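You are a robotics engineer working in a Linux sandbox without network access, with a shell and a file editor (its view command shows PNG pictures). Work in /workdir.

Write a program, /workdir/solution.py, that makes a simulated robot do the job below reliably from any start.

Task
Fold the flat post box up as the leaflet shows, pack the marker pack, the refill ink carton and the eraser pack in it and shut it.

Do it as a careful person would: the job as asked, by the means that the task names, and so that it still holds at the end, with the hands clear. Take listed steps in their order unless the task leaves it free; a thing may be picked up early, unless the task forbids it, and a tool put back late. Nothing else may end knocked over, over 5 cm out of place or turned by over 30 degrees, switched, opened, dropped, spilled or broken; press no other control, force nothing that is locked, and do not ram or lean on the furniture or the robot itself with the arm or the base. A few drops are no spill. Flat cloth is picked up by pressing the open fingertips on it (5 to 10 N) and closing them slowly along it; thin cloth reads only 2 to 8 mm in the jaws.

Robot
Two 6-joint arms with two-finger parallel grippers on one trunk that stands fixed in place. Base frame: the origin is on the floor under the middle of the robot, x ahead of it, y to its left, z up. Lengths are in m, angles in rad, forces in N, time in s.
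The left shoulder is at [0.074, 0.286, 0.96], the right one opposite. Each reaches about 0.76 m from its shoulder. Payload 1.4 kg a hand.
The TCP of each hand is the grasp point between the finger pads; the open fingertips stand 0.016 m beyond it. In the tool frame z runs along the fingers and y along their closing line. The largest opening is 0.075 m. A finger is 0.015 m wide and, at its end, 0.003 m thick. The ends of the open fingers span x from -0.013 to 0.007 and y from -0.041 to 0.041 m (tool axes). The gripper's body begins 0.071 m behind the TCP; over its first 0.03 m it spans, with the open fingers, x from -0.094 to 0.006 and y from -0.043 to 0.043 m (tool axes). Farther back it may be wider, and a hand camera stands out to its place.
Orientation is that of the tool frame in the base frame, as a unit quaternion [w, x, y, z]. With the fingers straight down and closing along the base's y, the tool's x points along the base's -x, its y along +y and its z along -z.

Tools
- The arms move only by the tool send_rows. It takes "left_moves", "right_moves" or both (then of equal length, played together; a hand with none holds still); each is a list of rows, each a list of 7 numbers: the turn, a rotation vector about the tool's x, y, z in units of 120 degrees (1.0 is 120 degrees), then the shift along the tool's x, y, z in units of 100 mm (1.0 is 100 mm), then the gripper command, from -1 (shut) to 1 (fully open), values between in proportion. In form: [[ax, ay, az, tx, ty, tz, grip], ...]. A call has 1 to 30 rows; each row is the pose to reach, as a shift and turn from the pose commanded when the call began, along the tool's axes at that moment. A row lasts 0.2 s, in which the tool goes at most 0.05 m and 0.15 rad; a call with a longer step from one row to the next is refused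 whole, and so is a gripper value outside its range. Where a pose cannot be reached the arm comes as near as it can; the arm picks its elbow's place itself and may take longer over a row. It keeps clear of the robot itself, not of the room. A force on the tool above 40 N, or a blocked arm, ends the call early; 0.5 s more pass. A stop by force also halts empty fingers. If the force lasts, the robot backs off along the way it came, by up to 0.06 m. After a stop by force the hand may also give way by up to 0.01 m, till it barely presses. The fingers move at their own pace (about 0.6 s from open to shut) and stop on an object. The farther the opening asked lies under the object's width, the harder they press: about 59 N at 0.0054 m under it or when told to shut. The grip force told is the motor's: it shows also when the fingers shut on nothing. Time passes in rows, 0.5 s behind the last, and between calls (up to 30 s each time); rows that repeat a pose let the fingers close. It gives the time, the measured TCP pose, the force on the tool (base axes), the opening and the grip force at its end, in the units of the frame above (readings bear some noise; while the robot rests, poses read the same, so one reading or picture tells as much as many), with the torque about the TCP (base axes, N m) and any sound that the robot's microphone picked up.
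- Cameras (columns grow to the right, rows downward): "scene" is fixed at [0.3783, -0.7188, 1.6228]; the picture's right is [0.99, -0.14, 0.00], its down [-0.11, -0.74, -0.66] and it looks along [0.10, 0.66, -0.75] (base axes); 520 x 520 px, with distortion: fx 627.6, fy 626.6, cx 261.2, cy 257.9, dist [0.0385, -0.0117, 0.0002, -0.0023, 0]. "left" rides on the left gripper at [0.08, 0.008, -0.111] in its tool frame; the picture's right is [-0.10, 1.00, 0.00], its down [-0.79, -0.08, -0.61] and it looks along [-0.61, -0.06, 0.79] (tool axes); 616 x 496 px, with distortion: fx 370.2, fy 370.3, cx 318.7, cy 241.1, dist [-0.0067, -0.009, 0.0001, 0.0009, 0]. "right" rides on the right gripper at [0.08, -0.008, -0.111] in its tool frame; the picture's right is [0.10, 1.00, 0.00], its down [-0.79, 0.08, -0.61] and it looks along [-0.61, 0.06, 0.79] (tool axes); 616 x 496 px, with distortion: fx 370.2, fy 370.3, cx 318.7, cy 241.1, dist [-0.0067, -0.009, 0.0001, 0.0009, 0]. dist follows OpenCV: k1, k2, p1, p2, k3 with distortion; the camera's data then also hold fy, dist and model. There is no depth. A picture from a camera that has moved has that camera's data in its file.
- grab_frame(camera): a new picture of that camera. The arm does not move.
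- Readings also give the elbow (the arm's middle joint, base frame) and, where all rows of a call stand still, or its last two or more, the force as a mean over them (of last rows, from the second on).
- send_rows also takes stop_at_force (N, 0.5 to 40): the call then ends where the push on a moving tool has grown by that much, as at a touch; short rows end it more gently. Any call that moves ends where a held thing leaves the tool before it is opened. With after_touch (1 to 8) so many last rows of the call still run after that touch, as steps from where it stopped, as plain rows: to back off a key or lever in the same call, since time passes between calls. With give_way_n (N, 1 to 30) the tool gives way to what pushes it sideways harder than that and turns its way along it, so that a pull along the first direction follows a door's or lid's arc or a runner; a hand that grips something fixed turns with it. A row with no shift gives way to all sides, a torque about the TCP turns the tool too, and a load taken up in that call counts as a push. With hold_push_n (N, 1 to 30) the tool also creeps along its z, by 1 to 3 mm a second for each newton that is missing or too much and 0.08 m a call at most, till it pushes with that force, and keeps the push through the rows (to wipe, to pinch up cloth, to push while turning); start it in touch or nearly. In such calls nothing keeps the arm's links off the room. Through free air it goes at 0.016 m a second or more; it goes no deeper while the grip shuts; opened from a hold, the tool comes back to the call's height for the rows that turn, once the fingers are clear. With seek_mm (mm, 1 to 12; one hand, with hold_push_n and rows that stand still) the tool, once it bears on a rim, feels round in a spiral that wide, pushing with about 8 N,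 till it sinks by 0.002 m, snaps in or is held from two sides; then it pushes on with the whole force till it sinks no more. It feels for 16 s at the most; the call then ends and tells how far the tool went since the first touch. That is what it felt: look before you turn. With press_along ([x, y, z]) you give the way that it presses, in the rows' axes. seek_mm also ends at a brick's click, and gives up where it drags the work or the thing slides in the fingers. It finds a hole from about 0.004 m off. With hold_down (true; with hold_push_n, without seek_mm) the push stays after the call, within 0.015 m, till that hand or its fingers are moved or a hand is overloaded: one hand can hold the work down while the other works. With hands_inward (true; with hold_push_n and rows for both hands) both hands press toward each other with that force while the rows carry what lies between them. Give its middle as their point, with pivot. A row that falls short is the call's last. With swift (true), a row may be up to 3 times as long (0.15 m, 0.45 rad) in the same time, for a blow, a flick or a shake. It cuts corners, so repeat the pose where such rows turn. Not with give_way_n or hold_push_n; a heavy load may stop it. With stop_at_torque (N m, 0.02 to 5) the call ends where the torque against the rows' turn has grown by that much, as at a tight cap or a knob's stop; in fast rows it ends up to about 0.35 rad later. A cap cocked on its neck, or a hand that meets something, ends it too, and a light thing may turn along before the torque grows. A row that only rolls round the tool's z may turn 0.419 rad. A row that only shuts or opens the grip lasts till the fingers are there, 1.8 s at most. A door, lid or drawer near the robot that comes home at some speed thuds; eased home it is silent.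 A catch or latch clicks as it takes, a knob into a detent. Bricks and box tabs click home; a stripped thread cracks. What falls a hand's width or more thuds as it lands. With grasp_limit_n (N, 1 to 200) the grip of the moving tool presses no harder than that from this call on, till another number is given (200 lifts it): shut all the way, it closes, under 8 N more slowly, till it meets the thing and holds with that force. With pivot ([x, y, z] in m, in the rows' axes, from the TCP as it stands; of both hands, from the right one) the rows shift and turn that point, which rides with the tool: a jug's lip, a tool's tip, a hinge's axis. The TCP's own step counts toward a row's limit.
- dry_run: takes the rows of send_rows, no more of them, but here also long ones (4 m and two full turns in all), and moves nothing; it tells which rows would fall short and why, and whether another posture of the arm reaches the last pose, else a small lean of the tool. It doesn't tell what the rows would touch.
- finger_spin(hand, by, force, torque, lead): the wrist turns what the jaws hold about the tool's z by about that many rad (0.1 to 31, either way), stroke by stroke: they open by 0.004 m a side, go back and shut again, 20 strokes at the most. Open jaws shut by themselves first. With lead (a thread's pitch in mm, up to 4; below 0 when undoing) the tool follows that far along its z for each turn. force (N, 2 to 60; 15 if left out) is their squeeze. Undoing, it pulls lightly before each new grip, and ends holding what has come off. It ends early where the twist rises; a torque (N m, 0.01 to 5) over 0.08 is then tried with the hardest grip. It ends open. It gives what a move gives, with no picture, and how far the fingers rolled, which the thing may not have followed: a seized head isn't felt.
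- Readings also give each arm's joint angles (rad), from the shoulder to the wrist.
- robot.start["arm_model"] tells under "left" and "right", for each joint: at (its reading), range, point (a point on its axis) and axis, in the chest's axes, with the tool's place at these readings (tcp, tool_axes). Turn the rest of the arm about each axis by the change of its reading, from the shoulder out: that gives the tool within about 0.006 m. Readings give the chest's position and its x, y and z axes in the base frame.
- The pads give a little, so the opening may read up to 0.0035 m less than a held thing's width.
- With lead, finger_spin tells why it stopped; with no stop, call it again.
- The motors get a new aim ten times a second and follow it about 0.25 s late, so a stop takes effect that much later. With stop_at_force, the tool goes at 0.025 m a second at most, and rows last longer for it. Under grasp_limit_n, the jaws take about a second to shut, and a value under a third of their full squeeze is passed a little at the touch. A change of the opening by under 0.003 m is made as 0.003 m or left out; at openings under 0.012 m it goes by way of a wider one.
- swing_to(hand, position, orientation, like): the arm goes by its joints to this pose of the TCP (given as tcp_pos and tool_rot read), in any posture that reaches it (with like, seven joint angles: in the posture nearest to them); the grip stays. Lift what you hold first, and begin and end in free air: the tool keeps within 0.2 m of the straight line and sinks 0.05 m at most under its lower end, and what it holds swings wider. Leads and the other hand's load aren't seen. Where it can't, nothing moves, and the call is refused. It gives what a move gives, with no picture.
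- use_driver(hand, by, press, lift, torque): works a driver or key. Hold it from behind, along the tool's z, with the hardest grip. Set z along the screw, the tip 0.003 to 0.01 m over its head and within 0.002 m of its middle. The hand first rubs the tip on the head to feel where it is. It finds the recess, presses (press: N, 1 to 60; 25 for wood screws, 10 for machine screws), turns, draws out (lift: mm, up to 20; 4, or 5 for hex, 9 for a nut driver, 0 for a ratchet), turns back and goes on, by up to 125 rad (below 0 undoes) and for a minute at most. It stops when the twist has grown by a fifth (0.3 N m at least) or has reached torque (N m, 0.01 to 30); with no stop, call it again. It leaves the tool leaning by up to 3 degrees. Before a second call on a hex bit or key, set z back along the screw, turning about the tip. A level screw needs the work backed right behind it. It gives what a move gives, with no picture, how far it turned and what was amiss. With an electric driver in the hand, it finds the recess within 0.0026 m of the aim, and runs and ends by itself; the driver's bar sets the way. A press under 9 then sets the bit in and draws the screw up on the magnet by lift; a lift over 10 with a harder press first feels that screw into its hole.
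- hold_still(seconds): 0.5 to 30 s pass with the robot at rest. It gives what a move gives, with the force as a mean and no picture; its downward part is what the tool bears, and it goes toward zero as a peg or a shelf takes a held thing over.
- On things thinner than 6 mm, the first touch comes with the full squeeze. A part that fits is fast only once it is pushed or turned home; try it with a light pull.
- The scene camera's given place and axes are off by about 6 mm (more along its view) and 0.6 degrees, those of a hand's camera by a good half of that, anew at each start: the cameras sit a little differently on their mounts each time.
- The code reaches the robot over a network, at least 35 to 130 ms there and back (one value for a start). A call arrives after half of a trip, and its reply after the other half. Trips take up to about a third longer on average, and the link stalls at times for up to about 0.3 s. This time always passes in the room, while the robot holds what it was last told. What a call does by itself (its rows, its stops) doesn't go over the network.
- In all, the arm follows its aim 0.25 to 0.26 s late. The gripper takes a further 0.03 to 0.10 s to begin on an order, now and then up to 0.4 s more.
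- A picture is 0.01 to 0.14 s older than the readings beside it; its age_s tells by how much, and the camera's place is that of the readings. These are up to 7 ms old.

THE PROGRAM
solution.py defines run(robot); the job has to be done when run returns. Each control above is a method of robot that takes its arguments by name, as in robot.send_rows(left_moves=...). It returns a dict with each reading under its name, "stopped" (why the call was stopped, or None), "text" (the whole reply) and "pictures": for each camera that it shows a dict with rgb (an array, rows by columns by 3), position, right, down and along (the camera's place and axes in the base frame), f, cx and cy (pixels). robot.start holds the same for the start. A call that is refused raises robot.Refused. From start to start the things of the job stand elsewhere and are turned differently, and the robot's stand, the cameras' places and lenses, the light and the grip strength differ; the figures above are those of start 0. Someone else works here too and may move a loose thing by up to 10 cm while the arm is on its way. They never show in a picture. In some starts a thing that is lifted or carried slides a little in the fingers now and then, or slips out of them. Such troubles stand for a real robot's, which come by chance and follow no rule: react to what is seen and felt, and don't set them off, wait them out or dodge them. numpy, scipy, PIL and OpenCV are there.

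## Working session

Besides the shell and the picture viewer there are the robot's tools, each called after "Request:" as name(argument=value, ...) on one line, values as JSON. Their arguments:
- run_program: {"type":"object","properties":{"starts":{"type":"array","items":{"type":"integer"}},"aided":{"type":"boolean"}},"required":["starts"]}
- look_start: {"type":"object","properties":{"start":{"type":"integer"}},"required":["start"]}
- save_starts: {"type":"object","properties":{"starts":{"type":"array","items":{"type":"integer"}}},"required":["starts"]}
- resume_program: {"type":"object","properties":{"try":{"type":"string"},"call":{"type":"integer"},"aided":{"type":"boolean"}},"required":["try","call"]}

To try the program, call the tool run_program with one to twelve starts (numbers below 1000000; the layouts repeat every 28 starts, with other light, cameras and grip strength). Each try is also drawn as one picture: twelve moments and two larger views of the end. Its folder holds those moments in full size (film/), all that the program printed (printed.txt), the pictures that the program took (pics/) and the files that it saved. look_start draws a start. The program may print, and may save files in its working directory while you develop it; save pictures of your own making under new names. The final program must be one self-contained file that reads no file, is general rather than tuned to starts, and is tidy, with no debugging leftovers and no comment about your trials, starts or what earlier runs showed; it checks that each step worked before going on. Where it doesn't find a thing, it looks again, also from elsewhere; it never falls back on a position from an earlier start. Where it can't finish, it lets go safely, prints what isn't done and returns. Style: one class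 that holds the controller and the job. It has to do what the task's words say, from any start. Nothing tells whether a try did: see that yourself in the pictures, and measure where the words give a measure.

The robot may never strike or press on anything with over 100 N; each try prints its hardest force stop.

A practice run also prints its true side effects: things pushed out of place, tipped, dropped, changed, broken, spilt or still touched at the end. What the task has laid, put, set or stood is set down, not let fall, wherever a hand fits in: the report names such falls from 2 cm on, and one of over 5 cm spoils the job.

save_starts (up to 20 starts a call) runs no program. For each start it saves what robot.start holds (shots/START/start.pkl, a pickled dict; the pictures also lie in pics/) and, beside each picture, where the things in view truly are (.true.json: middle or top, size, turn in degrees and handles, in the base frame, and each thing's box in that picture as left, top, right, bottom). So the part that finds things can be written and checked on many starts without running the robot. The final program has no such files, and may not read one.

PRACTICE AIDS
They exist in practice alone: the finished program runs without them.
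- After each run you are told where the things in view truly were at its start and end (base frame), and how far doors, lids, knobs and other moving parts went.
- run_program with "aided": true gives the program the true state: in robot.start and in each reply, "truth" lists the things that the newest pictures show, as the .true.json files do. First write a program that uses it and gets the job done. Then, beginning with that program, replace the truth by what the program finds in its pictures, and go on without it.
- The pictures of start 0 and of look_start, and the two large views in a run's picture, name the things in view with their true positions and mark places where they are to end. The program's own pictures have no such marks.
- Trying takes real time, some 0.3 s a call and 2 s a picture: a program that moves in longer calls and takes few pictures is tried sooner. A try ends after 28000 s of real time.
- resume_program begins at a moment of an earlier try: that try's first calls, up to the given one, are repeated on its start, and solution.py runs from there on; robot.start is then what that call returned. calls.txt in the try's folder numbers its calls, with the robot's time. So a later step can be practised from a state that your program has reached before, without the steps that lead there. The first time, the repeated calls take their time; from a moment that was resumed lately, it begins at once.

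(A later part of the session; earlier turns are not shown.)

```bash
cd /workdir; cat src/a_geometry.py src/a_hunt.py
```

```text
"""Folds a flat post box, packs three goods in it and shuts it.

Lengths are in mm, hinge angles in degrees, joint angles in rad and forces in N. The box frame
has its origin on the table under the middle of the base: u runs toward the lid, v to the left.
"""
import re
from collections import namedtuple
from contextlib import suppress
from itertools import permutations, product, starmap
from operator import itemgetter

import cv2
import numpy as np
from scipy.ndimage import binary_fill_holes, binary_opening, distance_transform_edt
from scipy.optimize import least_squares
from scipy.spatial.transform import Rotation

U, V, UP = np.eye(3)
TABLE = 740.0


# ---------------------------------------------------------------- rigid motions

def unit(v):
    return v / np.linalg.norm(v, axis=-1, keepdims=True)


def dot(a, b):
    return (a * b).sum(-1)


def rot(axis, degrees=1.0):
    return cv2.Rodrigues(np.asarray(axis, float) * np.radians(degrees))[0]


def turn_of(R):
    """Rotation vector in degrees."""
    return np.degrees(Rotation.from_matrix(R[:3, :3]).as_rotvec())


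def pose(R=np.eye(3), p=(0, 0, 0)):
    T = np.eye(4)
    T[:3, :3], T[:3, 3] = R, p
    return T


def inv(T):
    return pose(T[:3, :3].T, -T[:3, :3].T @ T[:3, 3])


def apply(T, points):
    return np.asarray(points, float) @ T[:3, :3].T + T[:3, 3]


def about(point, axis, degrees):
    """Turns round a line; degrees may be an array."""
    angle, X = np.radians(degrees)[..., None, None], np.zeros((4, 4))
    X[:3, :3] = [[0, -axis[2], axis[1]], [axis[2], 0, -axis[0]], [-axis[1], axis[0], 0]]
    X[:3, 3] = -X[:3, :3] @ point
    return np.eye(4) + np.sin(angle) * X + (1 - np.cos(angle)) * (X @ X)


def blend(A, B, share):
    return pose(A[:3, :3] @ rot(turn_of(inv(A) @ B), share), A[:3, 3] + (B - A)[:3, 3] * share)


def on_table(x, y, heading):
    T = about(UP, UP, heading)
    T[..., 0, 3], T[..., 1, 3], T[..., 2, 3] = x, y, TABLE
    return T


def wrap(degrees):
    return (degrees + 180) % 360 - 180


# ---------------------------------------------------------------- the arms

SIDE = {"left": 1, "right": -1}
OTHER = {"left": "right", "right": "left"}
LOWEST = np.array([-2.58, -1.536, 0.035, -1.536, 0.035, -2.059])
HIGHEST = np.array([3.02, 2.059, 3.054, 1.536, 3.107, 2.059])
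PARKED = np.array([-0.85, 0.15, 1.65, 1.2, 1.57, 0.0])
STIFFNESS = np.array([75, 75, 75, 36, 15, 11]) * 1000.0  # N mm / rad
DEAD_BAND = np.array([4.4, 16, 8.5, 10, 10.5, 7.5]) / 1000  # friction, as joint lag
DROOP = np.array([0, 2.5, 1, 0, 0, 0]) / 1000
OPEN = 75.0
TIP = 16.0  # the fingertips lie this far beyond the TCP
TOE, HEEL = 7.0, -6.0  # ends of the flat fingertip along the tool's x
FINGER = np.array([(-31, 0, -19), (HEEL, 0, TIP), (TOE, 0, TIP), (TOE, 2.7, TIP), (TOE, 7.5, -11),
                   (TOE, 21.7, -45)])  # outline as the hand's own camera sees it
FINGER_BALLS = np.array([(0, 0, 2, 14), (-15, 0, -24, 24), (-55, 0, -48, 26), (-8, 0, -52, 24),
                         (-84, 0, -52, 18)], float)
BODY_BALLS = np.array([(-20, 0, -82, 40), (-68, 0, -82, 40), (-44, 0, -122, 33), (-44, 0, -166, 40),
                       (85, 0, -120, 22), (35, 0, -115, 14)], float)
LINK_RADII = np.array([43, 45, 42, 52, 68, 55, 50, 45], float)
PLATFORM = np.array([(-20, 0, 878), (150, 400, 25)], float)  # middle and half size


def solve(hand, T, offsets=0.0):
    """Joint angles for tool poses, their distance from the limits, and points along the links."""
    s, x, z = SIDE[hand], T[..., :3, 0], T[..., :3, 2]
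    base, upper, fore = np.array([60, 300 * s, 960.0]), 264.0, 252.24
    wrist = T[..., :3, 3] - 166.3 * z - 44 * x
    out = unit((wrist - base) * [1, 1, 0])

    def ray(angle):
        return out * np.sin(angle)[..., None] + UP * np.cos(angle)[..., None]

    pitch = np.arctan2(-z[..., 2], dot(z, out))
    far = dot(wrist - base, out) - 20 - 74 * np.cos(pitch)
    high = wrist[..., 2] - base[2] + 74 * np.sin(pitch)
    span = np.hypot(far, high)
    lift = np.arctan2(far, high) - np.arccos(
        np.clip((upper ** 2 + span ** 2 - fore ** 2) / (2 * upper * span), -1, 1))
    bend = np.arccos(np.clip((span ** 2 - upper ** 2 - fore ** 2) / (2 * upper * fore), -1, 1))
    slope = lift + bend + 0.24017 - np.pi / 2
    q = np.stack([-s * np.arctan2(out[..., 1], out[..., 0]), lift, bend + 0.24017, pitch - slope,
                  np.pi / 2 + s * np.arcsin(np.clip(dot(z, np.cross(UP, out)), -1, 1)),
                  -s * np.arctan2(dot(np.cross(x, ray(pitch)), z), -dot(x, ray(pitch)))], -1)
    margin = np.minimum(np.minimum(q - offsets - LOWEST, HIGHEST - q + offsets).min(-1),
                        (upper + fore - 6 - span) / 180)
    elbow, joint = base + 20 * out + upper * ray(lift), wrist - 74 * ray(pitch + np.pi / 2)
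    forearm = [joint + (elbow + 60 * ray(slope) - joint) * f for f in (0, 0.25, 0.5, 0.75)]
    links = [wrist + 60 * ray(pitch), *forearm, *(elbow - share * upper * ray(lift) for share in (0, 0.25, 0.5))]
    return q, margin, np.stack(links, -2)


def forward(hand, q):
    """Tool poses and Jacobians at these joint angles."""
    s, T, lines = SIDE[hand], np.eye(4), []
    places = [(60, 960), (80, 960), (80, 1224), (325, 1284), (399, 1284), (434.3, 1284)]
    angles = np.moveaxis(np.degrees(q) - [0, 0, 90, 0, 90, 0], -1, 0)
    for (x, z), axis, angle in zip(places, (-s * UP, V, V, V, s * UP, -s * U), angles):
        T = T @ about((x, 300 * s, z), axis, angle)
        lines.append([T @ (x, 300 * s, z, 1), T @ (*axis, 0)])
    points, axes = np.moveaxis(lines, 0, -2)[..., :3]
    T = T @ pose(rot(V, 90), (565.3, 300 * s, 1240))
    return T, np.swapaxes(np.concatenate([np.cross(axes, T[..., None, :3, 3] - points), axes], -1), -1, -2)


def led(hand, T, force, offsets):
    """The poses that have to be commanded for the fingertips to exert these forces."""
    q = solve(hand, T)[0] - offsets
    return forward(hand, q + (force[..., None] * forward(hand, q)[1][..., :3, :]).sum(-2) / STIFFNESS)[0]


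def arm_balls(hand, T, opening, offsets=0.0):
    """Joint margin and balls (x, y, z, radius) that cover the fingers, the hand and the arm."""
    _, margin, links = solve(hand, T, offsets)
    local = np.vstack([FINGER_BALLS, FINGER_BALLS, BODY_BALLS])
    jaw = np.repeat([0.5, -0.5, 0], [len(FINGER_BALLS), len(FINGER_BALLS), len(BODY_BALLS)])
    middles = local[:, :3] @ np.swapaxes(T[..., :3, :3], -1, -2) + T[..., None, :3, 3]
    middles = middles + np.multiply.outer(opening, jaw)[..., None] * T[..., None, :3, 1]
    middles = np.concatenate([middles, links], -2)
    radii = np.broadcast_to(np.r_[local[:, 3], LINK_RADII], middles.shape[:-1])
    return margin, np.concatenate([middles, radii[..., None]], -1)


def gap(a, b):
    """Smallest distance between two sets of balls."""
    p, q = a[..., :3], b[..., :3]
    squares = dot(p, p)[..., :, None] + dot(q, q)[..., None, :] - 2 * p @ np.swapaxes(q, -1, -2)
    return (np.sqrt(np.abs(squares)) - a[..., :, None, 3] - b[..., None, :, 3]).min((-1, -2), initial=1000)


def from_base(hand, points):
    """The level way from an arm's base to points."""
    return points[..., :2] - (60, 300 * SIDE[hand])


def bearing(way):
    return np.degrees(np.arctan2(way[1], way[0]))


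def off_body(balls):
    """How far the balls are outside the margin that the robot keeps round its platform."""
    distances = np.linalg.norm(np.maximum(np.abs(balls[..., :3] - PLATFORM[0]) - PLATFORM[1], 0), axis=-1)
    return (distances - balls[..., 3]).min(-1) - 34


def stance(heading=0.0, pitch=0.0, lean=0.0):
    """Tool axes: fingers down and closing across the heading, then pointing ahead by pitch and
    to the left by lean."""
    return rot(UP, heading) @ rot(U, lean) @ rot(V, 180 - pitch)


def aim(R, point, opening, force=(0, 0, 0), at=None, lead=0.0):
    """A waypoint: the middle between the fingertips (or a spot that much nearer to their toes) is
    at the point and exerts the force, there or at another point."""
    T = pose(R, point - R @ [lead, 0, TIP])
    return T, np.r_[opening, force, np.cross((point if at is None else at) - T[:3, 3], force)]


def lowest(R):
    """Where the fingertip is lowest, between heel and toe."""
    return np.clip(-60 * R[2, 0], HEEL / 2, TOE)


def shifted(waypoint, shift=(0, 0, 0), opening=None):
    """The same waypoint moved along, without its force."""
    T, effort = waypoint
    return pose(p=shift) @ T, np.r_[effort[0] if opening is None else opening, np.zeros(6)]


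# ---------------------------------------------------------------- the box

CARD = 2.8


def cut_blank():
    """Name -> parent, point on the hinge, hinge axis and flat outline of each panel."""
    def mirror(points):
        return [(u, -v) for u, v in points[::-1]]

    def strip(parent, u, axis, *half):
        return parent, np.array([u, 0, CARD / 2]), axis, [*half, *mirror(half)]

    panels = {"base": strip(None, 0, V, (61.6, 91.5), (-61.6, 91.5)),
              "front": strip("base", -61.6, V, (-61.6, 92.8), (-109.6, 92.8)),
              "top": strip("front", -109.6, V, (-109.6, 89.2), (-116.5, 89.2)),
              "inner": strip("top", -116.5, V, (-116.5, 89.2), (-163.7, 86.3)),
              "back": strip("base", 61.6, -V, (109.6, 92), (61.6, 92)),
              "lid": strip("back", 109.6, -V, (222.8, 87.5), (109.6, 87.5)),
              "flap": strip("lid", 222.8, -V, (262.8, 71), (222.8, 82.5))}
    side = [(58.2, 91.5), (58.2, 139.8), (-58.3, 139.8), (-58.3, 91.5)]
    front_ear = [(-58.3, 94.6), (-58.3, 138.3), (-99.5, 138.3), (-119.3, 127.5), (-119.3, 94.6)]
    back_ear = [(113.5, 94.6), (113.5, 127.5), (94.5, 138.3), (58.2, 138.3), (58.2, 94.6)]
    wing = [(215.7, 87.5), (201, 127.6), (158, 127.6), (135, 114), (122, 103), (117.3, 95.5),
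            (115.3, 87.5)]
    for which, s in SIDE.items():
        for name, parent, u, v, axis, outline in (
                ("side", "base", 0, 91.5, s * U, side),
                ("front ear", which + " side", -58.3, 91.5, V, front_ear),
                ("back ear", which + " side", 58.2, 91.5, -V, back_ear),
                ("wing", "lid", 175, 86.8, s * U, wing)):
            panels[f"{which} {name}"] = (parent, np.array([u, v * s, CARD / 2]), axis,
                                         outline if s > 0 else mirror(outline))
    return panels


PANELS = cut_blank()
NAMES = list(PANELS)
HINGES = NAMES[1:]
WINGS = [which + " wing" for which in SIDE]
LOCKED = ["front", *(f"{which} {part}" for which in SIDE for part in ("side", "front ear"))]  # square once the tabs are home


def carries(hinge, panel):
    return panel is not None and (panel == hinge or carries(hinge, PANELS[panel][0]))


CARRIED = np.array([[carries(hinge, panel) for hinge in HINGES] for panel in NAMES])


def sample_edges():
    """Rows of panel number, u, v, outward direction and 'is a cut' along all edges of the blank."""
    def ring(points):
        return list(zip(points, points[1:] + points[:1]))

    edges = []
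    for name, (_, _, _, outline) in PANELS.items():
        creases = [PANELS[h][1:3] for h in HINGES if name in (h, PANELS[h][0])]
        for a, b in ring(outline):
            cut = not any(max(abs(np.cross([*end, 0] - point, axis)[2]) for end in (a, b)) < 1
                          for point, axis in creases)
            if name == "inner" and cut and a[0] == b[0]:
                edges += [(name, (a[0] - tab, v), (a[0] - tab, w), True) for v, w, tab in (
                    (86, 68, 0), (65, 35, 2.7), (32, -32, 0), (-35, -65, 2.7), (-68, -86, 0))]
            else:
                edges.append((name, a, b, cut))
    for v, w in ((32, 68.7), (-68.7, -32)):
        slot = [(-58.3, v), (-58.3, w), (-53.3, w), (-53.3, v)]
        edges += [("base", a, b, True) for a, b in ring(slot)]
    rows = []
    for name, a, b, cut in edges:
        way = np.subtract(b, a)
        count = max(1, int(np.linalg.norm(way) / 4))
        rows += [(NAMES.index(name), *(a + way * f), unit(way)[1], -unit(way)[0], cut)
                 for f in (np.arange(count) + 0.5) / count]
    return np.array(rows)


EDGES = sample_edges()


def panel_poses(angles):
    """Poses of all panels in the box frame."""
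    poses = {"base": np.eye(4)}
    for name, angle in zip(HINGES, angles):
        parent, point, axis, _ = PANELS[name]
        poses[name] = poses[parent] @ about(point, axis, angle)
    return np.array(list(poses.values()))


def visible_cuts(poses, eye):
    """Points on the cut edges that the eye sees, the edges' directions, the outward directions
    and the panel numbers. Once the lid's outside shows, the creases on top of the box count too."""
    eyes, tops = np.array([apply(inv(T), eye) for T in poses]), [NAMES.index("lid"), NAMES.index("top")]
    rows = EDGES[(EDGES[:, 5] > 0) | np.isin(EDGES[:, 0], tops) & (eyes[tops[0], 2] < 0)]
    panel = rows[:, 0].astype(int)
    face = np.where(eyes[panel, 2] > CARD / 2, CARD, 0)
    points = np.einsum("nij,nj->ni", poses[panel, :3], np.c_[rows[:, 1:3], face, np.ones(len(rows))])
    outward = np.einsum("nij,nj->ni", poses[panel, :3, :2], rows[:, 3:5])
    seen = np.ones(len(rows), bool)
    for i, name in enumerate(NAMES):
        local, corners = apply(inv(poses[i]), points), np.array(PANELS[name][3], float)
        normals = unit(np.roll(corners, -1, 0) - corners)[:, ::-1] * [1, -1]
        for z in (0, CARD):
            share = (z - local[:, 2]) / (eyes[i, 2] - local[:, 2] + 1e-9)
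            hit = local[:, :2] + share[:, None] * (eyes[i, :2] - local[:, :2])
            inside = (hit @ normals.T - dot(corners, normals)).max(1) < 0.5
            seen &= ~(inside & (share > 0.004) & (share < 1) & (panel != i))
    along = np.cross(poses[panel, :3, 2], outward)
    return points[seen], along[seen], outward[seen], panel[seen]


# ---------------------------------------------------------------- pictures

def told_pose(picture):
    a, _, b = np.linalg.svd(np.column_stack([picture[k] for k in ("right", "down", "along")]))
    return pose(a @ b, np.array(picture["position"]) * 1000)


def project(picture, camera, points):
    """Pixels of points; far outside the picture for points that the camera can't see."""
    local = apply(inv(camera), points)
    depth = np.maximum(local[..., 2], 1)
    x, y = local[..., 0] / depth + 100 * (depth < 20), local[..., 1] / depth
    k1, k2, p1, p2, _ = picture["dist"]
    r2 = np.minimum(x * x + y * y, 2)
    gain = 1 + k1 * r2 + k2 * r2 * r2 + 2 * np.clip(p1 * y + p2 * x, -0.1, 0.1)
    return np.stack([(x * gain + p2 * r2) * picture["f"] + picture["cx"],
                     (y * gain + p1 * r2) * picture["fy"] + picture["cy"]], -1)


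def sample(image, pixels):
    """Values of an image at a grid of pixels; zero outside."""
    return cv2.remap(image, np.clip(pixels, -9, 9999).astype("f4"), None, cv2.INTER_LINEAR)


def edge_normals(picture, camera, points, along):
    pixels = project(picture, camera, points)
    return pixels, unit(project(picture, camera, points + along) - pixels + 1e-9)[:, ::-1] * [1, -1]


def edge_strength(inside, outside):
    """How much two sets of features (see BoxPacker.features) look like the rim of a card face."""
    step = np.linalg.norm(inside[..., :3] - outside[..., :3], axis=-1)
    weight = np.minimum(inside[..., 4], outside[..., 4])
    return step * weight * (1 - 0.5 * outside[..., 3] * (outside[..., 0] > inside[..., 0]))




# ---------------------------------------------------------------- the table seen from above

MAP_CORNER, MAP_SIZE, CELL = np.array([0, -680]), (240, 370), 4.0
MAP = np.dstack([*(np.indices(MAP_SIZE).T * CELL + MAP_CORNER).T, np.full(MAP_SIZE, TABLE)])
TRAY, FELT = (260, 200, 9), (244, 184)
GOODS = {"marker pack": (142, 42, 18), "refill ink carton": (72, 26, 22), "eraser pack": (66, 34, 17)}
CORNERS = np.array(list(product((-0.5, 0.5), (-0.5, 0.5), (0, 1))))
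FACES = [(0, 1, 3, 2), (4, 6, 7, 5), (0, 4, 5, 1), (2, 3, 7, 6), (0, 2, 6, 4), (1, 5, 7, 3)]
HUES = dict(zip(GOODS, ((228, 16), (356, 14), (138, 28))))


def rectangle(length, width, *_):
    return np.array([(1, 1), (-1, 1), (-1, -1), (1, -1)]) * (length, width) / 2


def stamp(outlines, place, corner=MAP_CORNER, size=MAP_SIZE):
    """The cells that these outlines cover at that place."""
    cells = np.zeros(size, "u1")
    for outline in outlines:
        points = apply(on_table(*place), np.pad(outline, ((0, 0), (0, 1))))[:, :2]
        cv2.fillPoly(cells, [np.rint((points - corner)[:, ::-1] / CELL * 16).astype("i4")], 1, shift=4)
    return cells


def best_place(evidence, outlines, headings):
    """Where a flat shape stands out most from what is round it."""
    found = []
    for heading in headings:
        shape = stamp(outlines, (0, 0, heading), -80 * CELL, (161, 161))
        ring = cv2.dilate(shape, np.ones((9, 9), "u1")) - shape
        score = cv2.filter2D(evidence.astype("f4"), -1, shape / shape.sum() - ring / ring.sum(), borderType=cv2.BORDER_CONSTANT)
        found.append((score.max(), *MAP[np.unravel_index(score.argmax(), MAP_SIZE)][:2], heading))
    return np.array(max(found)[1:])


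def distance_from(cells):
    return distance_transform_edt(~cells) * CELL if cells.any() else np.full(MAP_SIZE, 500.0)


def wooden(rgb, card):
    """The pixels that are about as warm in colour as the card."""
    warmth, card_warmth = ((c[..., 0] - c[..., 2]) / (c[..., 0] + c[..., 2] + 10) for c in (rgb, card))
    return (warmth > card_warmth - 0.1) & (rgb[..., 0] > 0.3 * card[0])


def painted(rgb, name):
    """The pixels that have the colour of one of the goods."""
    hue, purity, value = cv2.split(cv2.cvtColor(rgb.astype("f4"), cv2.COLOR_RGB2HSV))
    middle, reach = HUES[name]
    return (np.abs(wrap(hue - middle)) < reach) & (purity * value > 12 + np.minimum(0.35 * value, 30))


def likeness(picture, name):
    """How much each pixel speaks for one of the goods: 1 for its colour, less for the white of its label."""
    rgb = cv2.GaussianBlur(picture["rgb"].astype("f4"), (0, 0), 0.7)
    paint = (painted(rgb, name) * picture["shown"]).astype("f4")
    around = rgb[cv2.dilate(paint, np.ones((41, 41))) > cv2.dilate(paint, np.ones((9, 9)))]
    pale = rgb[..., 2] > np.maximum(min(1.35 * np.median(np.r_[around[:, 2], 255]), 235), 0.87 * rgb[..., 1])
    pale &= ~np.any([painted(rgb, other) for other in GOODS], 0)
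    return picture["shown"] * cv2.morphologyEx(np.select([paint > 0, pale], [1, 0.4], -0.5), cv2.MORPH_CLOSE, np.ones((3, 3)))


def coverage(evidence, corners):
    """The sum of the evidence within the silhouettes of cuboids, and their areas (Green's theorem)."""
    starts = corners[:, FACES]
    sides = np.roll(starts, -1, 2) - starts
    pixels = starts[..., None, :] + sides[..., None, :] * (np.arange(0.5, 20) / 20)[:, None]
    inside = np.minimum(pixels - (0.5, 0), (evidence.shape[1] - 1, np.inf)).reshape(len(corners), -1, 2)
    sums = sample(np.cumsum(evidence, 1, "f4"), inside).reshape(pixels.shape[:-1])
    total, area = ((values.mean(-1) * sides[..., 1]).sum(-1) for values in (sums, pixels[..., 0]))
    return (total * (area > 0)).sum(1), np.maximum(area, 0).sum(1)
```

```bash
cd /workdir; cat src/b_control.py src/d_fold.py
```

```text
# Parts of the estimated state. Each arm has six joint offsets, a shift of its base (2), a shift
# of its tool (3) and the sag of its wrist; the scene camera has a shift and a turn.
PLACE, FOLDS = slice(0, 3), slice(3, 17)
ERRORS = {"scene": slice(17, 23), "left": slice(23, 35), "right": slice(35, 47)}
# Places to which the box may be moved, as steps in x, y and heading from where it lies.
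STEP, MOST_STEPS = np.array([25, 25, 12]), np.array([12, 16, 16])
ARMS_APART = np.array([-3, 8])  # least gap between the arms as they are and as they are commanded
# How far a detour takes the first joint, the middle ones and the last toward their parked angles.
DETOURS = [(0, 0, 0), (0, 1, 0), (0.4, 0, 0), (0.3, 0.5, 0), (0.5, 0.5, 1), (1, 0, 0)]
VERTICAL, LEVEL = np.array([(0, 0, 1, 0, 0, 0), (1, 1, 0, 0, 0, 0)])
MATCH = 0.4  # the box counts as seen if this share of its edges is found
ARM_DOUBT = [0.7, 1, 1, 3, 3, 3, 7, 5, 1.5, 1.5, 1.5, 1]


class BoxPacker:
    """The controller and the job."""

    def __init__(self, robot):
        self.robot, self.reading = robot, robot.start
        self.state = np.zeros(47)
        self.state[[ERRORS[hand].stop - 1 for hand in SIDE]] = 1.8
        self.doubt = np.diag(np.r_[[8, 8, 2], [0.3] * 14, [7] * 3, [0.7] * 3, ARM_DOUBT * 2] ** 2)
        self.sent, self.joints, self.effort, self.lag, self.extra, self.settled = ({} for _ in range(6))
        for hand in SIDE:
            self.effort[hand] = np.r_[OPEN, np.zeros(6)]
            self.rebase(hand)
            self.settled[hand] = 4
        self.mount = {h: inv(self.sent[h]) @ told_pose(robot.start["pictures"][h]) for h in SIDE}
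        self.mount_error = {hand: np.zeros(3) for hand in SIDE}
        self.mount_shifts = {hand: [] for hand in SIDE}
        self.ground = np.full((*MAP_SIZE, 3), 500.0)
        self.tray, self.goods, self.packed, self.missed = None, {}, set(), set()
        self.picture, self.guesses = None, ()
        self.limp = set(WINGS)  # creases to be worked on whatever they look like
        self.helper, self.hold, self.load, self.clicks = None, None, (), 0

    # ------------------------------------------------------------ what is known

    @property
    def box(self):
        return on_table(*self.state[PLACE])

    def angle(self, hinge):
        return self.state[FOLDS][HINGES.index(hinge)]

    def panel(self, name):
        return panel_poses(self.state[FOLDS])[NAMES.index(name)]

    def forget(self, index, value, spread):
        self.doubt[index], self.doubt[:, index] = 0, 0
        self.state[index], self.doubt[index, index] = value, spread ** 2

    def expect(self, hinge, angle=None, spread=15.0):
        """Notes what an action should have done to a hinge."""
        self.forget(FOLDS.start + HINGES.index(hinge), self.angle(hinge) if angle is None else angle,
                    spread)

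    def expect_folds(self, spread, **angles):
        """An angle may come with a spread of its own."""
        for hinge, angle in angles.items():
            self.expect(hinge, *np.r_[angle, spread][:2])

    def expect_place(self, spread=8.0, place=None):
        """Notes that the box may have moved."""
        for i, value in enumerate(self.state[PLACE].copy() if place is None else place):
            self.forget(i, value, spread if i < 2 else spread / 2.5)

    def read_joints(self, hand):
        return np.delete(self.reading[hand + "_joint angles"], 2)

    def opening(self, hand):
        return self.reading[hand + "_gripper_width"] * 1000

    def joint_error(self, hand, q, errors):
        T, J = forward(hand, q)
        weight = np.r_[-UP, np.cross(T[:3, :3] @ [-30, 0, -110], -UP)] @ J / 400
        return np.radians(errors[:6] + errors[11] * weight * [0, 0, 0, 1, 1, 0])

    def true_pose(self, hand, q, errors=None):
        """Where the tool really is when the motors read q."""
        errors = self.state[ERRORS[hand]] if errors is None else errors
        T = forward(hand, q + self.joint_error(hand, q, errors))[0]
        return pose(p=(*errors[6:8], 0)) @ T @ pose(p=errors[8:11])

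    def motor_angles(self, hand, T):
        errors = self.state[ERRORS[hand]]
        q = solve(hand, pose(p=(*-errors[6:8], 0)) @ T @ pose(p=-errors[8:11]))[0]
        return q - self.joint_error(hand, q, errors)

    def tool(self, hand):
        """Measured pose of the tool in the box frame."""
        return inv(self.box) @ self.true_pose(hand, self.read_joints(hand))

    # ------------------------------------------------------------ moving

    def rebase(self, hand):
        """The robot has taken the pose at which it stopped for its command."""
        self.joints[hand], self.lag[hand], self.extra[hand] = self.read_joints(hand), np.zeros(6), np.zeros(6)
        self.sent[hand], self.settled[hand] = forward(hand, self.joints[hand])[0], 0
        self.effort[hand] = np.r_[self.effort[hand][0], np.zeros(6)]

    def settle(self, hand):
        """Learns from where a free arm has come to rest what its command and its friction are."""
        q, lead = self.read_joints(hand), self.lag[hand] * DEAD_BAND - DROOP
        self.settled[hand] = 1 if np.abs(q - self.joints[hand]).max() > 0.05 else self.settled[hand] + 1
        self.sent[hand] = blend(self.sent[hand], forward(hand, q + lead)[0], 1 / min(self.settled[hand], 4))
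        self.lag[hand] = np.clip((solve(hand, self.sent[hand])[0] + DROOP - q) / DEAD_BAND, -1, 1)
        self.joints[hand], self.extra[hand] = q, np.zeros(6)

    def send(self, steps):
        """One call of rows, from lists of (commanded pose, joint angles, effort)."""
        rows = {}
        for hand, todo in steps.items():
            changes = [(inv(self.sent[hand]) @ T, effort[0]) for T, _, effort in todo]
            rows[hand + "_moves"] = [np.r_[turn_of(T) / 120, T[:3, 3] / 100, np.clip(2 * opening / OPEN - 1, -1, 1)].tolist()
                                     for T, opening in changes]
        try:
            self.reading = self.robot.send_rows(**rows)
        except self.robot.Refused as refusal:
            self.log("REFUSED", str(refusal)[:150])
            for hand in steps:
                self.joints[hand] = self.read_joints(hand)
            return False
        self.clicks += str(self.reading.get("heard")).count("click")
        short = re.search(r"out of reach\D*(\d+)", self.reading["text"])
        for hand in SIDE:
            if self.reading["stopped"] and not short:
                self.rebase(hand)
            elif hand in steps and (not short or int(short[1]) > 1):
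                self.sent[hand], self.joints[hand], self.effort[hand] = steps[hand][int(short[1]) - 2 if short else -1]
        return not (short or self.reading["stopped"])

    def limit_grip(self, hand, force=200):
        row = [0] * 6 + [min(2 * self.effort[hand][0] / OPEN - 1, 1)]
        self.reading = self.robot.send_rows(**{hand + "_moves": [row]}, grasp_limit_n=force)

    def play(self, tracks, tries=4):
        """Sends lists of (joint angles, effort), leading the soft joints by what friction and the
        wanted force take. Returns whether the robot got through them."""
        steps, origins = {hand: [] for hand in tracks}, []
        for i in range(min(map(len, tracks.values()))):
            goals, parts = {}, 1
            for hand, track in tracks.items():
                q, effort = track[i]
                self.lag[hand] = np.clip(self.lag[hand] + (q - self.joints[hand]) / 0.004, -1, 1)
                lead = self.lag[hand] * DEAD_BAND - DROOP + effort[1:] @ forward(hand, q)[1] / STIFFNESS
                lead += self.extra[hand] * min(np.linalg.norm(effort[1:4]) / 3.5, 1)
                self.joints[hand], self.effort[hand] = q, effort
                before = steps[hand][-1][0] if steps[hand] else self.sent[hand]
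                goals[hand] = before, forward(hand, np.clip(q + lead, LOWEST, HIGHEST))[0]
                change = inv(before) @ goals[hand][1]
                parts = max(parts, np.linalg.norm(change[:3, 3]) / 48, np.linalg.norm(turn_of(change)) / 8.3)
            origins += [i] * int(np.ceil(parts))
            for hand, (before, goal) in goals.items():
                steps[hand] += [(blend(before, goal, f), self.joints[hand], self.effort[hand])
                                for f in np.linspace(0, 1, int(np.ceil(parts)) + 1)[1:]]
        for i in range(0, len(origins), 30):
            if not self.send({hand: todo[i:i + 30] for hand, todo in steps.items()}):
                # Neither a panel that gives way between the fingers nor a holding hand that is blocked is a reason to stop.
                row = re.search(rf"row (\d+) (.*left the tool|.{self.helper} hand.*blocked)", self.reading["text"])
                return bool(row and tries) and self.play(
                    {hand: track[origins[i + int(row[1]) - 1]:] for hand, track in tracks.items()}, tries - 1)
        return True

    def move(self, paths, step=12.0, frame=None):
        """Takes hands through waypoints in straight lines; the frame is the box's unless given."""
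        frame = self.box if frame is None else frame
        now = {hand: (self.true_pose(hand, self.joints[hand]), self.effort[hand]) for hand in paths}
        tracks = {hand: [] for hand in paths}
        for i in range(max(map(len, paths.values()))):
            goals, parts = {}, 1
            for hand, path in paths.items():
                T, effort = path[min(i, len(path) - 1)]
                goals[hand] = frame @ T, np.r_[effort[0], (effort[1:].reshape(2, 3) @ frame[:3, :3].T).ravel()]
                change, more = inv(now[hand][0]) @ goals[hand][0], goals[hand][1] - now[hand][1]
                parts = max(parts, np.linalg.norm(change[:3, 3]) / step, np.linalg.norm(more[1:4]) * 3 / step,
                            np.linalg.norm(turn_of(change)) / min(6, step / 2), abs(more[0]) / 20)
            for hand, (T, effort) in goals.items():
                start, before = now[hand]
                tracks[hand] += [(self.motor_angles(hand, blend(start, T, f)), before + (effort - before) * f)
                                 for f in np.linspace(0, 1, int(np.ceil(parts)) + 1)[1:]]
            now = goals
        return self.play(tracks)

    def insist(self, hand, times=1, most=75.0, axes=1):
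        """Leads an arm that pushes and is held back by as much more as it lacks on these axes, up to a limit."""
        q = self.joints[hand]
        J = forward(hand, q)[1]
        for _ in range(times):
            lack = axes * (J @ (q - self.read_joints(hand)))
            if np.linalg.norm(lack[:3]) < 3:
                break
            extra = self.extra[hand] + np.linalg.solve(J, lack)
            self.extra[hand] = extra * min(1, most / np.linalg.norm(J[:3] @ extra))
            if not self.play({hand: [(q, self.effort[hand])]}):
                return False
        return True

    def room(self, points):
        """Distances from the table's front edge, from anything on it or the robot's stand, and from tall things."""
        cell = np.clip((points[..., :2] - MAP_CORNER) / CELL + 0.5, 0, np.array(MAP_SIZE) - 1).astype(int)
        return np.moveaxis(self.ground[cell[..., 0], cell[..., 1]], -1, 0)

    def clearance(self, balls):
        """Distance from the table and what stands about."""
        radius, height = balls[..., 3], balls[..., 2] - TABLE
        _, low, tall = self.room(balls)
        table = height + np.where(np.arange(radius.shape[-1]) < 2 * len(FINGER_BALLS), 100, 10)
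        return (np.min([table, tall + height / 5, np.hypot(low, np.maximum(height - 25, 0))], 0) - radius).min(-1)

    def box_balls(self, box):
        rows = EDGES[::4]
        poses = box @ panel_poses(self.state[FOLDS])[rows[:, 0].astype(int)]
        return np.einsum("nij,nj->ni", poses, np.c_[rows[:, 1:3], np.ones((len(rows), 2))])

    def raised(self, hand, T, height):
        """The pose at that height, pointing outward as far as the wrist needs it."""
        axis = np.cross(unit(np.r_[from_base(hand, T[:, 3]), 0]), UP)
        poses = np.array([pose(rot(axis, tilt) @ T[:3, :3], (*T[:2, 3], height)) for tilt in range(0, 70, 10)])
        return poses[np.argmax(np.minimum(solve(hand, poses)[1], min(0.15, solve(hand, T)[1])))]

    def route(self, hand, goal, opening):
        """Poses that lead to the goal, and by how much they come nearer to things than they should."""
        start, other = self.true_pose(hand, self.joints[hand]), OTHER[hand]
        shift = np.r_[self.state[ERRORS[hand]][6:8], 0, 0]
        other_arm = np.vstack([arm_balls(other, self.true_pose(other, self.joints[other]), self.effort[other][0])[1],
                               arm_balls(other, self.sent[other], self.effort[other][0])[1] + shift + (0, 0, 0, 8)])
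        box, best = self.box_balls(self.box), (None, np.inf)
        for detour, height in product(DETOURS, (0, 90, 140, 200, 270)):
            ends = [start, goal]
            if height:
                ends = [self.raised(hand, T, max(T[2, 3], TABLE + height)) for T in ends]
            stops = [solve(hand, T)[0] for T in ends]
            if any(detour):
                stops[1:1] = [q + (PARKED - q) * np.repeat(detour, (1, 4, 1)) for q in stops]
            poses = [blend(start, ends[0], f) for f in np.linspace(0, 1, int(ends[0][2, 3] - start[2, 3] + 69) // 35)]
            for a, b in zip(stops, stops[1:]):
                poses += [forward(hand, q)[0] for q in np.linspace(a, b, int(np.abs(b - a).max() / 0.1) + 2)[1:]]
            poses += [blend(ends[1], goal, f) for f in np.linspace(0, 1, int(ends[1][2, 3] - goal[2, 3]) // 35 + 2)[1:]]
            margin, balls = arm_balls(hand, np.array(poses), opening)
            room = np.array([self.clearance(balls), off_body(balls - shift), gap(balls, other_arm) - 10, gap(balls, box),
                             margin * 300 + 15])
            lack = (np.minimum(room[:, [0, -1]].min(1), 15)[:, None] - room).max()
            if lack < best[1]:
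                best = poses, lack
            if lack < 1:
                break
        return best

    def travel(self, hand, waypoint, frame=None):
        """Goes to a waypoint through free air. Returns whether the hand got there."""
        goal, opening = (self.box if frame is None else frame) @ waypoint[0], waypoint[1][0]
        before = self.effort[hand][0]
        poses, lack = self.route(hand, goal, max(opening, before))
        if lack > 5 and not self.hold and frame is not None and self.route(OTHER[hand], forward(OTHER[hand], PARKED)[0], OPEN)[1] < 5:
            self.park(OTHER[hand])
            poses, lack = self.route(hand, goal, max(opening, before))
        if lack > 15:
            self.log("NO WAY", hand, round(lack))
            return False
        poses[-1:] = [blend(poses[-2], goal, f) for f in (0.55, 0.85, 1)]
        arrived = self.play({hand: [(self.motor_angles(hand, T), np.r_[opening if i else before, np.zeros(6)])
                                    for i, T in enumerate(poses[1:])]})
        self.settle(hand)
        return arrived

    def park(self, hand):
        if np.abs(self.joints[hand] - PARKED).max() > 0.15:
            self.travel(hand, (forward(hand, PARKED)[0], [OPEN]), np.eye(4))

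    def set_jaws(self, hand, *openings):
        self.play({hand: [(self.joints[hand], np.r_[opening, self.effort[hand][1:]]) for opening in np.repeat(openings, 2)]})


    # ------------------------------------------------------------ folding

    def flat_ways(self, name):
        """Ways to raise a side, the front or the back. An edge that lies on the table is prised up first."""
        ways, last = [], LAST.get(name, name)
        for along in {"front": (-20, 20), "back": (-40, 0, 40)}.get(name, (-30, 0, 30)):
            hinge, axis, out, length = hinge_line(name, along)
            flat = apply(self.panel(last), hinge + out * length)[2] < (11 if name in LAST else 18)
            depths = {"front": (50, 70, 90), "back": (45, 65)}.get(name, (125, 150))
            holds = press_holds([hinge + axis * a - out * depth for a in (-20, 0, 20) for depth in depths], 22)
            holds += press_holds([hinge + axis * a - out * depths[0] for a in (-45, 45)], 22, 7)
            holds = holds * (not self.packed) + SIDE_GRIPS * (name in LAST)
            for heading, pitch in product(bearing(axis) + [0, 180], (8, 24, 40)):
                R, strokes = stance(heading, pitch), prising(name, along, stance(heading)) if flat else {}
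                if name not in LAST:
                    strokes.update(list(bending(name, along, R, 50 if flat else self.angle(name)).items())[int(flat):])
                elif not flat:
                    strokes = (lifting if name == "back" else erecting)(along, R, *self.chain(last))
                elif pitch != 24:
                    continue
                ways += [way_of(name, hand, strokes, abs(pitch - 20) / 100 + abs(along) / 200, holds) for hand in SIDE]
        return ways

    def fold_side(self, way):
        ears = [name for name in HINGES if PANELS[name][0] == way.name]
        self.fold(way, [*ears, way.name], (-33, -33, 88), (0, 0, 40))

    def fold_end(self, way):
        hinges = [hinge for hinge in HINGES if carries(hinge, LAST[way.name])]
        if "prise" in way.strokes:
            way.strokes["release"] = [shifted(way.strokes["prise"][-1], height * UP) for height in (0, 50)]
            self.fold(way, hinges, (10, 10, 5), (35, 25, 5))
        else:
            self.fold(way, hinges, (45, 15, 8) if way.name == "front" else (*np.maximum(self.chain("lid") / 2, 9), 50), self.chain(hinges[-1]) + 10)

    def ear_ways(self, name):
        which, end, _ = name.split()
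        holds = press_holds(list(product((85, 150, 205) if end == "front" else (-85, -145), (-60, 0, 60))), 10)
        return [way_of(name, hand, swinging(which, end, stance(heading, pitch)), pitch / 50, FRONT_GRIPS if self.clicks >= 2 else holds)
                for hand in SIDE for heading in (0, 180) for pitch in (0, 15)]

    def fold_ear(self, way):
        self.fold(way, [PANELS[way.name][0], way.name], (90, 87), (90, 35), (90, -30))

    def roll_ways(self, name):
        now, ways = (self.angle("front"), self.angle("top") + self.angle("inner")), []
        for hand, side in product(SIDE, (-1, 1)):
            presses = [way_of("top", OTHER[hand], pressing(-60 * side, rot(V, -inward) @ rot(U, lean * side) @ stance(heading)),
                              abs(inward - 8) / 3 + lean / 8)
                       for heading, inward, lean in product(range(0, 360, 45), (0, 12, 25), (0, 20, 40)) if not (lean and heading % 90)]
            ways += [way_of(name, hand, rolling(22 * side, stance(heading, pitch), tilt, *now), pitch / 200 + (22 - tilt) / 25,
                            ROLL_GRIPS, presses) for heading, pitch, tilt in product((90, -90), (0, 20, 40), (22, 0))]
        return ways

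    def roll(self, way):
        """One hand doubles the front wall over the ears and keeps it so; the other presses its tabs home."""
        hand, squeeze = way.hand, way.strokes["squeeze"]
        self.clicks = 0
        over = self.bend(hand, way.strokes["bend"], 45)
        self.extra[hand] *= 0
        self.tell("over", hand, cam=hand)
        over = over and self.bend(hand, way.strokes["roll"], 25, VERTICAL) and self.fingertips(hand)[2] < 48
        self.extra[hand] *= 0
        self.tell("roll", hand, cam=hand)
        for lower in (0, 5, 8):
            if over and self.opening(hand) > 12 and self.fingertips(hand)[0] > -70:
                self.work(hand, [(pose(p=-lower * UP) @ T, effort) for T, effort in squeeze], 8)
                self.tell("squeeze", hand, cam=hand)
        if (np.abs(self.fingertips(hand)[::2] - (-58, 16)) < (18, 15)).all() and 5.5 < self.opening(hand) < 14:
            self.let_go()
            for shift in (-3, -8, 2, -12, 6):
                if self.clicks < 2 and 5 < self.opening(hand) < 14:
                    self.press_tabs(way, shift)
        self.retreat(hand, 75)
        self.settle(hand)
        if self.clicks >= 2:
            self.expect_folds(0.4, top=(83, 1), inner=(97, 1), **dict.fromkeys(LOCKED, 90))
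            self.expect_place()
            self.look(hand)
        else:
            outcomes = (52, 40, 55), (52, 10, 15), (89, 80, 98)
            self.refind(*(dict(zip(("front", "top", "inner"), angles)) for angles in outcomes))

    def press_tabs(self, way, shift):
        """The inner half of the wall can sink into its slots whenever the jaws that hold it ease off."""
        hand, presser = way.hand, OTHER[way.hand]
        # The jaws have the wall in their middle, and so tell where it is.
        self.expect_place(4, self.state[PLACE] + self.box[:3, 0] * (self.fingertips(hand)[0] + 58))
        self.expect_folds(4, top=72, inner=108, **dict.fromkeys(LOCKED, 89))
        strokes = self.sequel(way, self.box)[0].strokes
        if not self.approach(presser, strokes, 35, blind=True):
            return
        frame = self.box @ pose(p=shift * U)
        self.move({presser: strokes["land"]}, 6, frame)
        self.tell("land", presser, cam=hand)
        for waypoint in strokes["press"]:
            if self.clicks < 2 and self.fingertips(presser)[2] > 36 and self.move({presser: [waypoint]}, 6, frame):
                self.set_jaws(hand, 13)
                self.tell("seat", presser, hand, cam=hand)
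                if self.clicks < 2:
                    self.set_jaws(hand, 0)
        self.move({presser: [shifted((self.tool(presser), self.effort[presser]), height * UP) for height in (3, 55)]})
        self.settle(presser)

    def fold_walls(self):
        self.repeat([which + " side" for which in SIDE], self.flat_ways, self.fold_side, self.beyond(80))
        self.repeat([name for name in NAMES if "ear" in name], self.ear_ways, self.fold_ear, self.beyond(76))
        self.repeat(["front"], self.flat_ways, self.fold_end, self.beyond(35))
        self.repeat(["inner"], self.roll_ways, self.roll, lambda *_: self.clicks >= 2)

    def wing_ways(self, name):
        holds = BASE_PRESSES * (not self.packed) + FRONT_GRIPS
        return [way_of(name, hand, pulling(name, 5, stance(flip, pitch), *self.chain(name)), pitch / 100, holds)
                for hand, flip, pitch in product(SIDE, (0, 180), (5, 22, 38))]

    def fold_wing(self, way):
        self.fold(way, ["back", "lid", way.name], (8, 12, (94, 2)), (8, 12, (50, 9)))

    def fold_lid(self, slack=0):
        """A lid that has been pressed down once is laid back, so that it resists the tucking again."""
        self.repeat(["back"], self.flat_ways, self.fold_end,
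                    lambda _, more: self.angle("flap") > 42 - slack - more and self.angle("lid") < 46 + more)
        self.repeat(WINGS, self.wing_ways, self.fold_wing, self.beyond(84 - slack))

    def check_ears(self):
        """A back ear that has been nudged outward would jam the back wall."""
        ears = [which + " back ear" for which in SIDE]
        self.refind(*({ear: (angle, 8) for ear, angle in zip(ears, angles)} for angles in product((88, 60), repeat=2)))
        with suppress(RuntimeError):
            self.repeat(ears, self.ear_ways, self.fold_ear, self.beyond(82))
```

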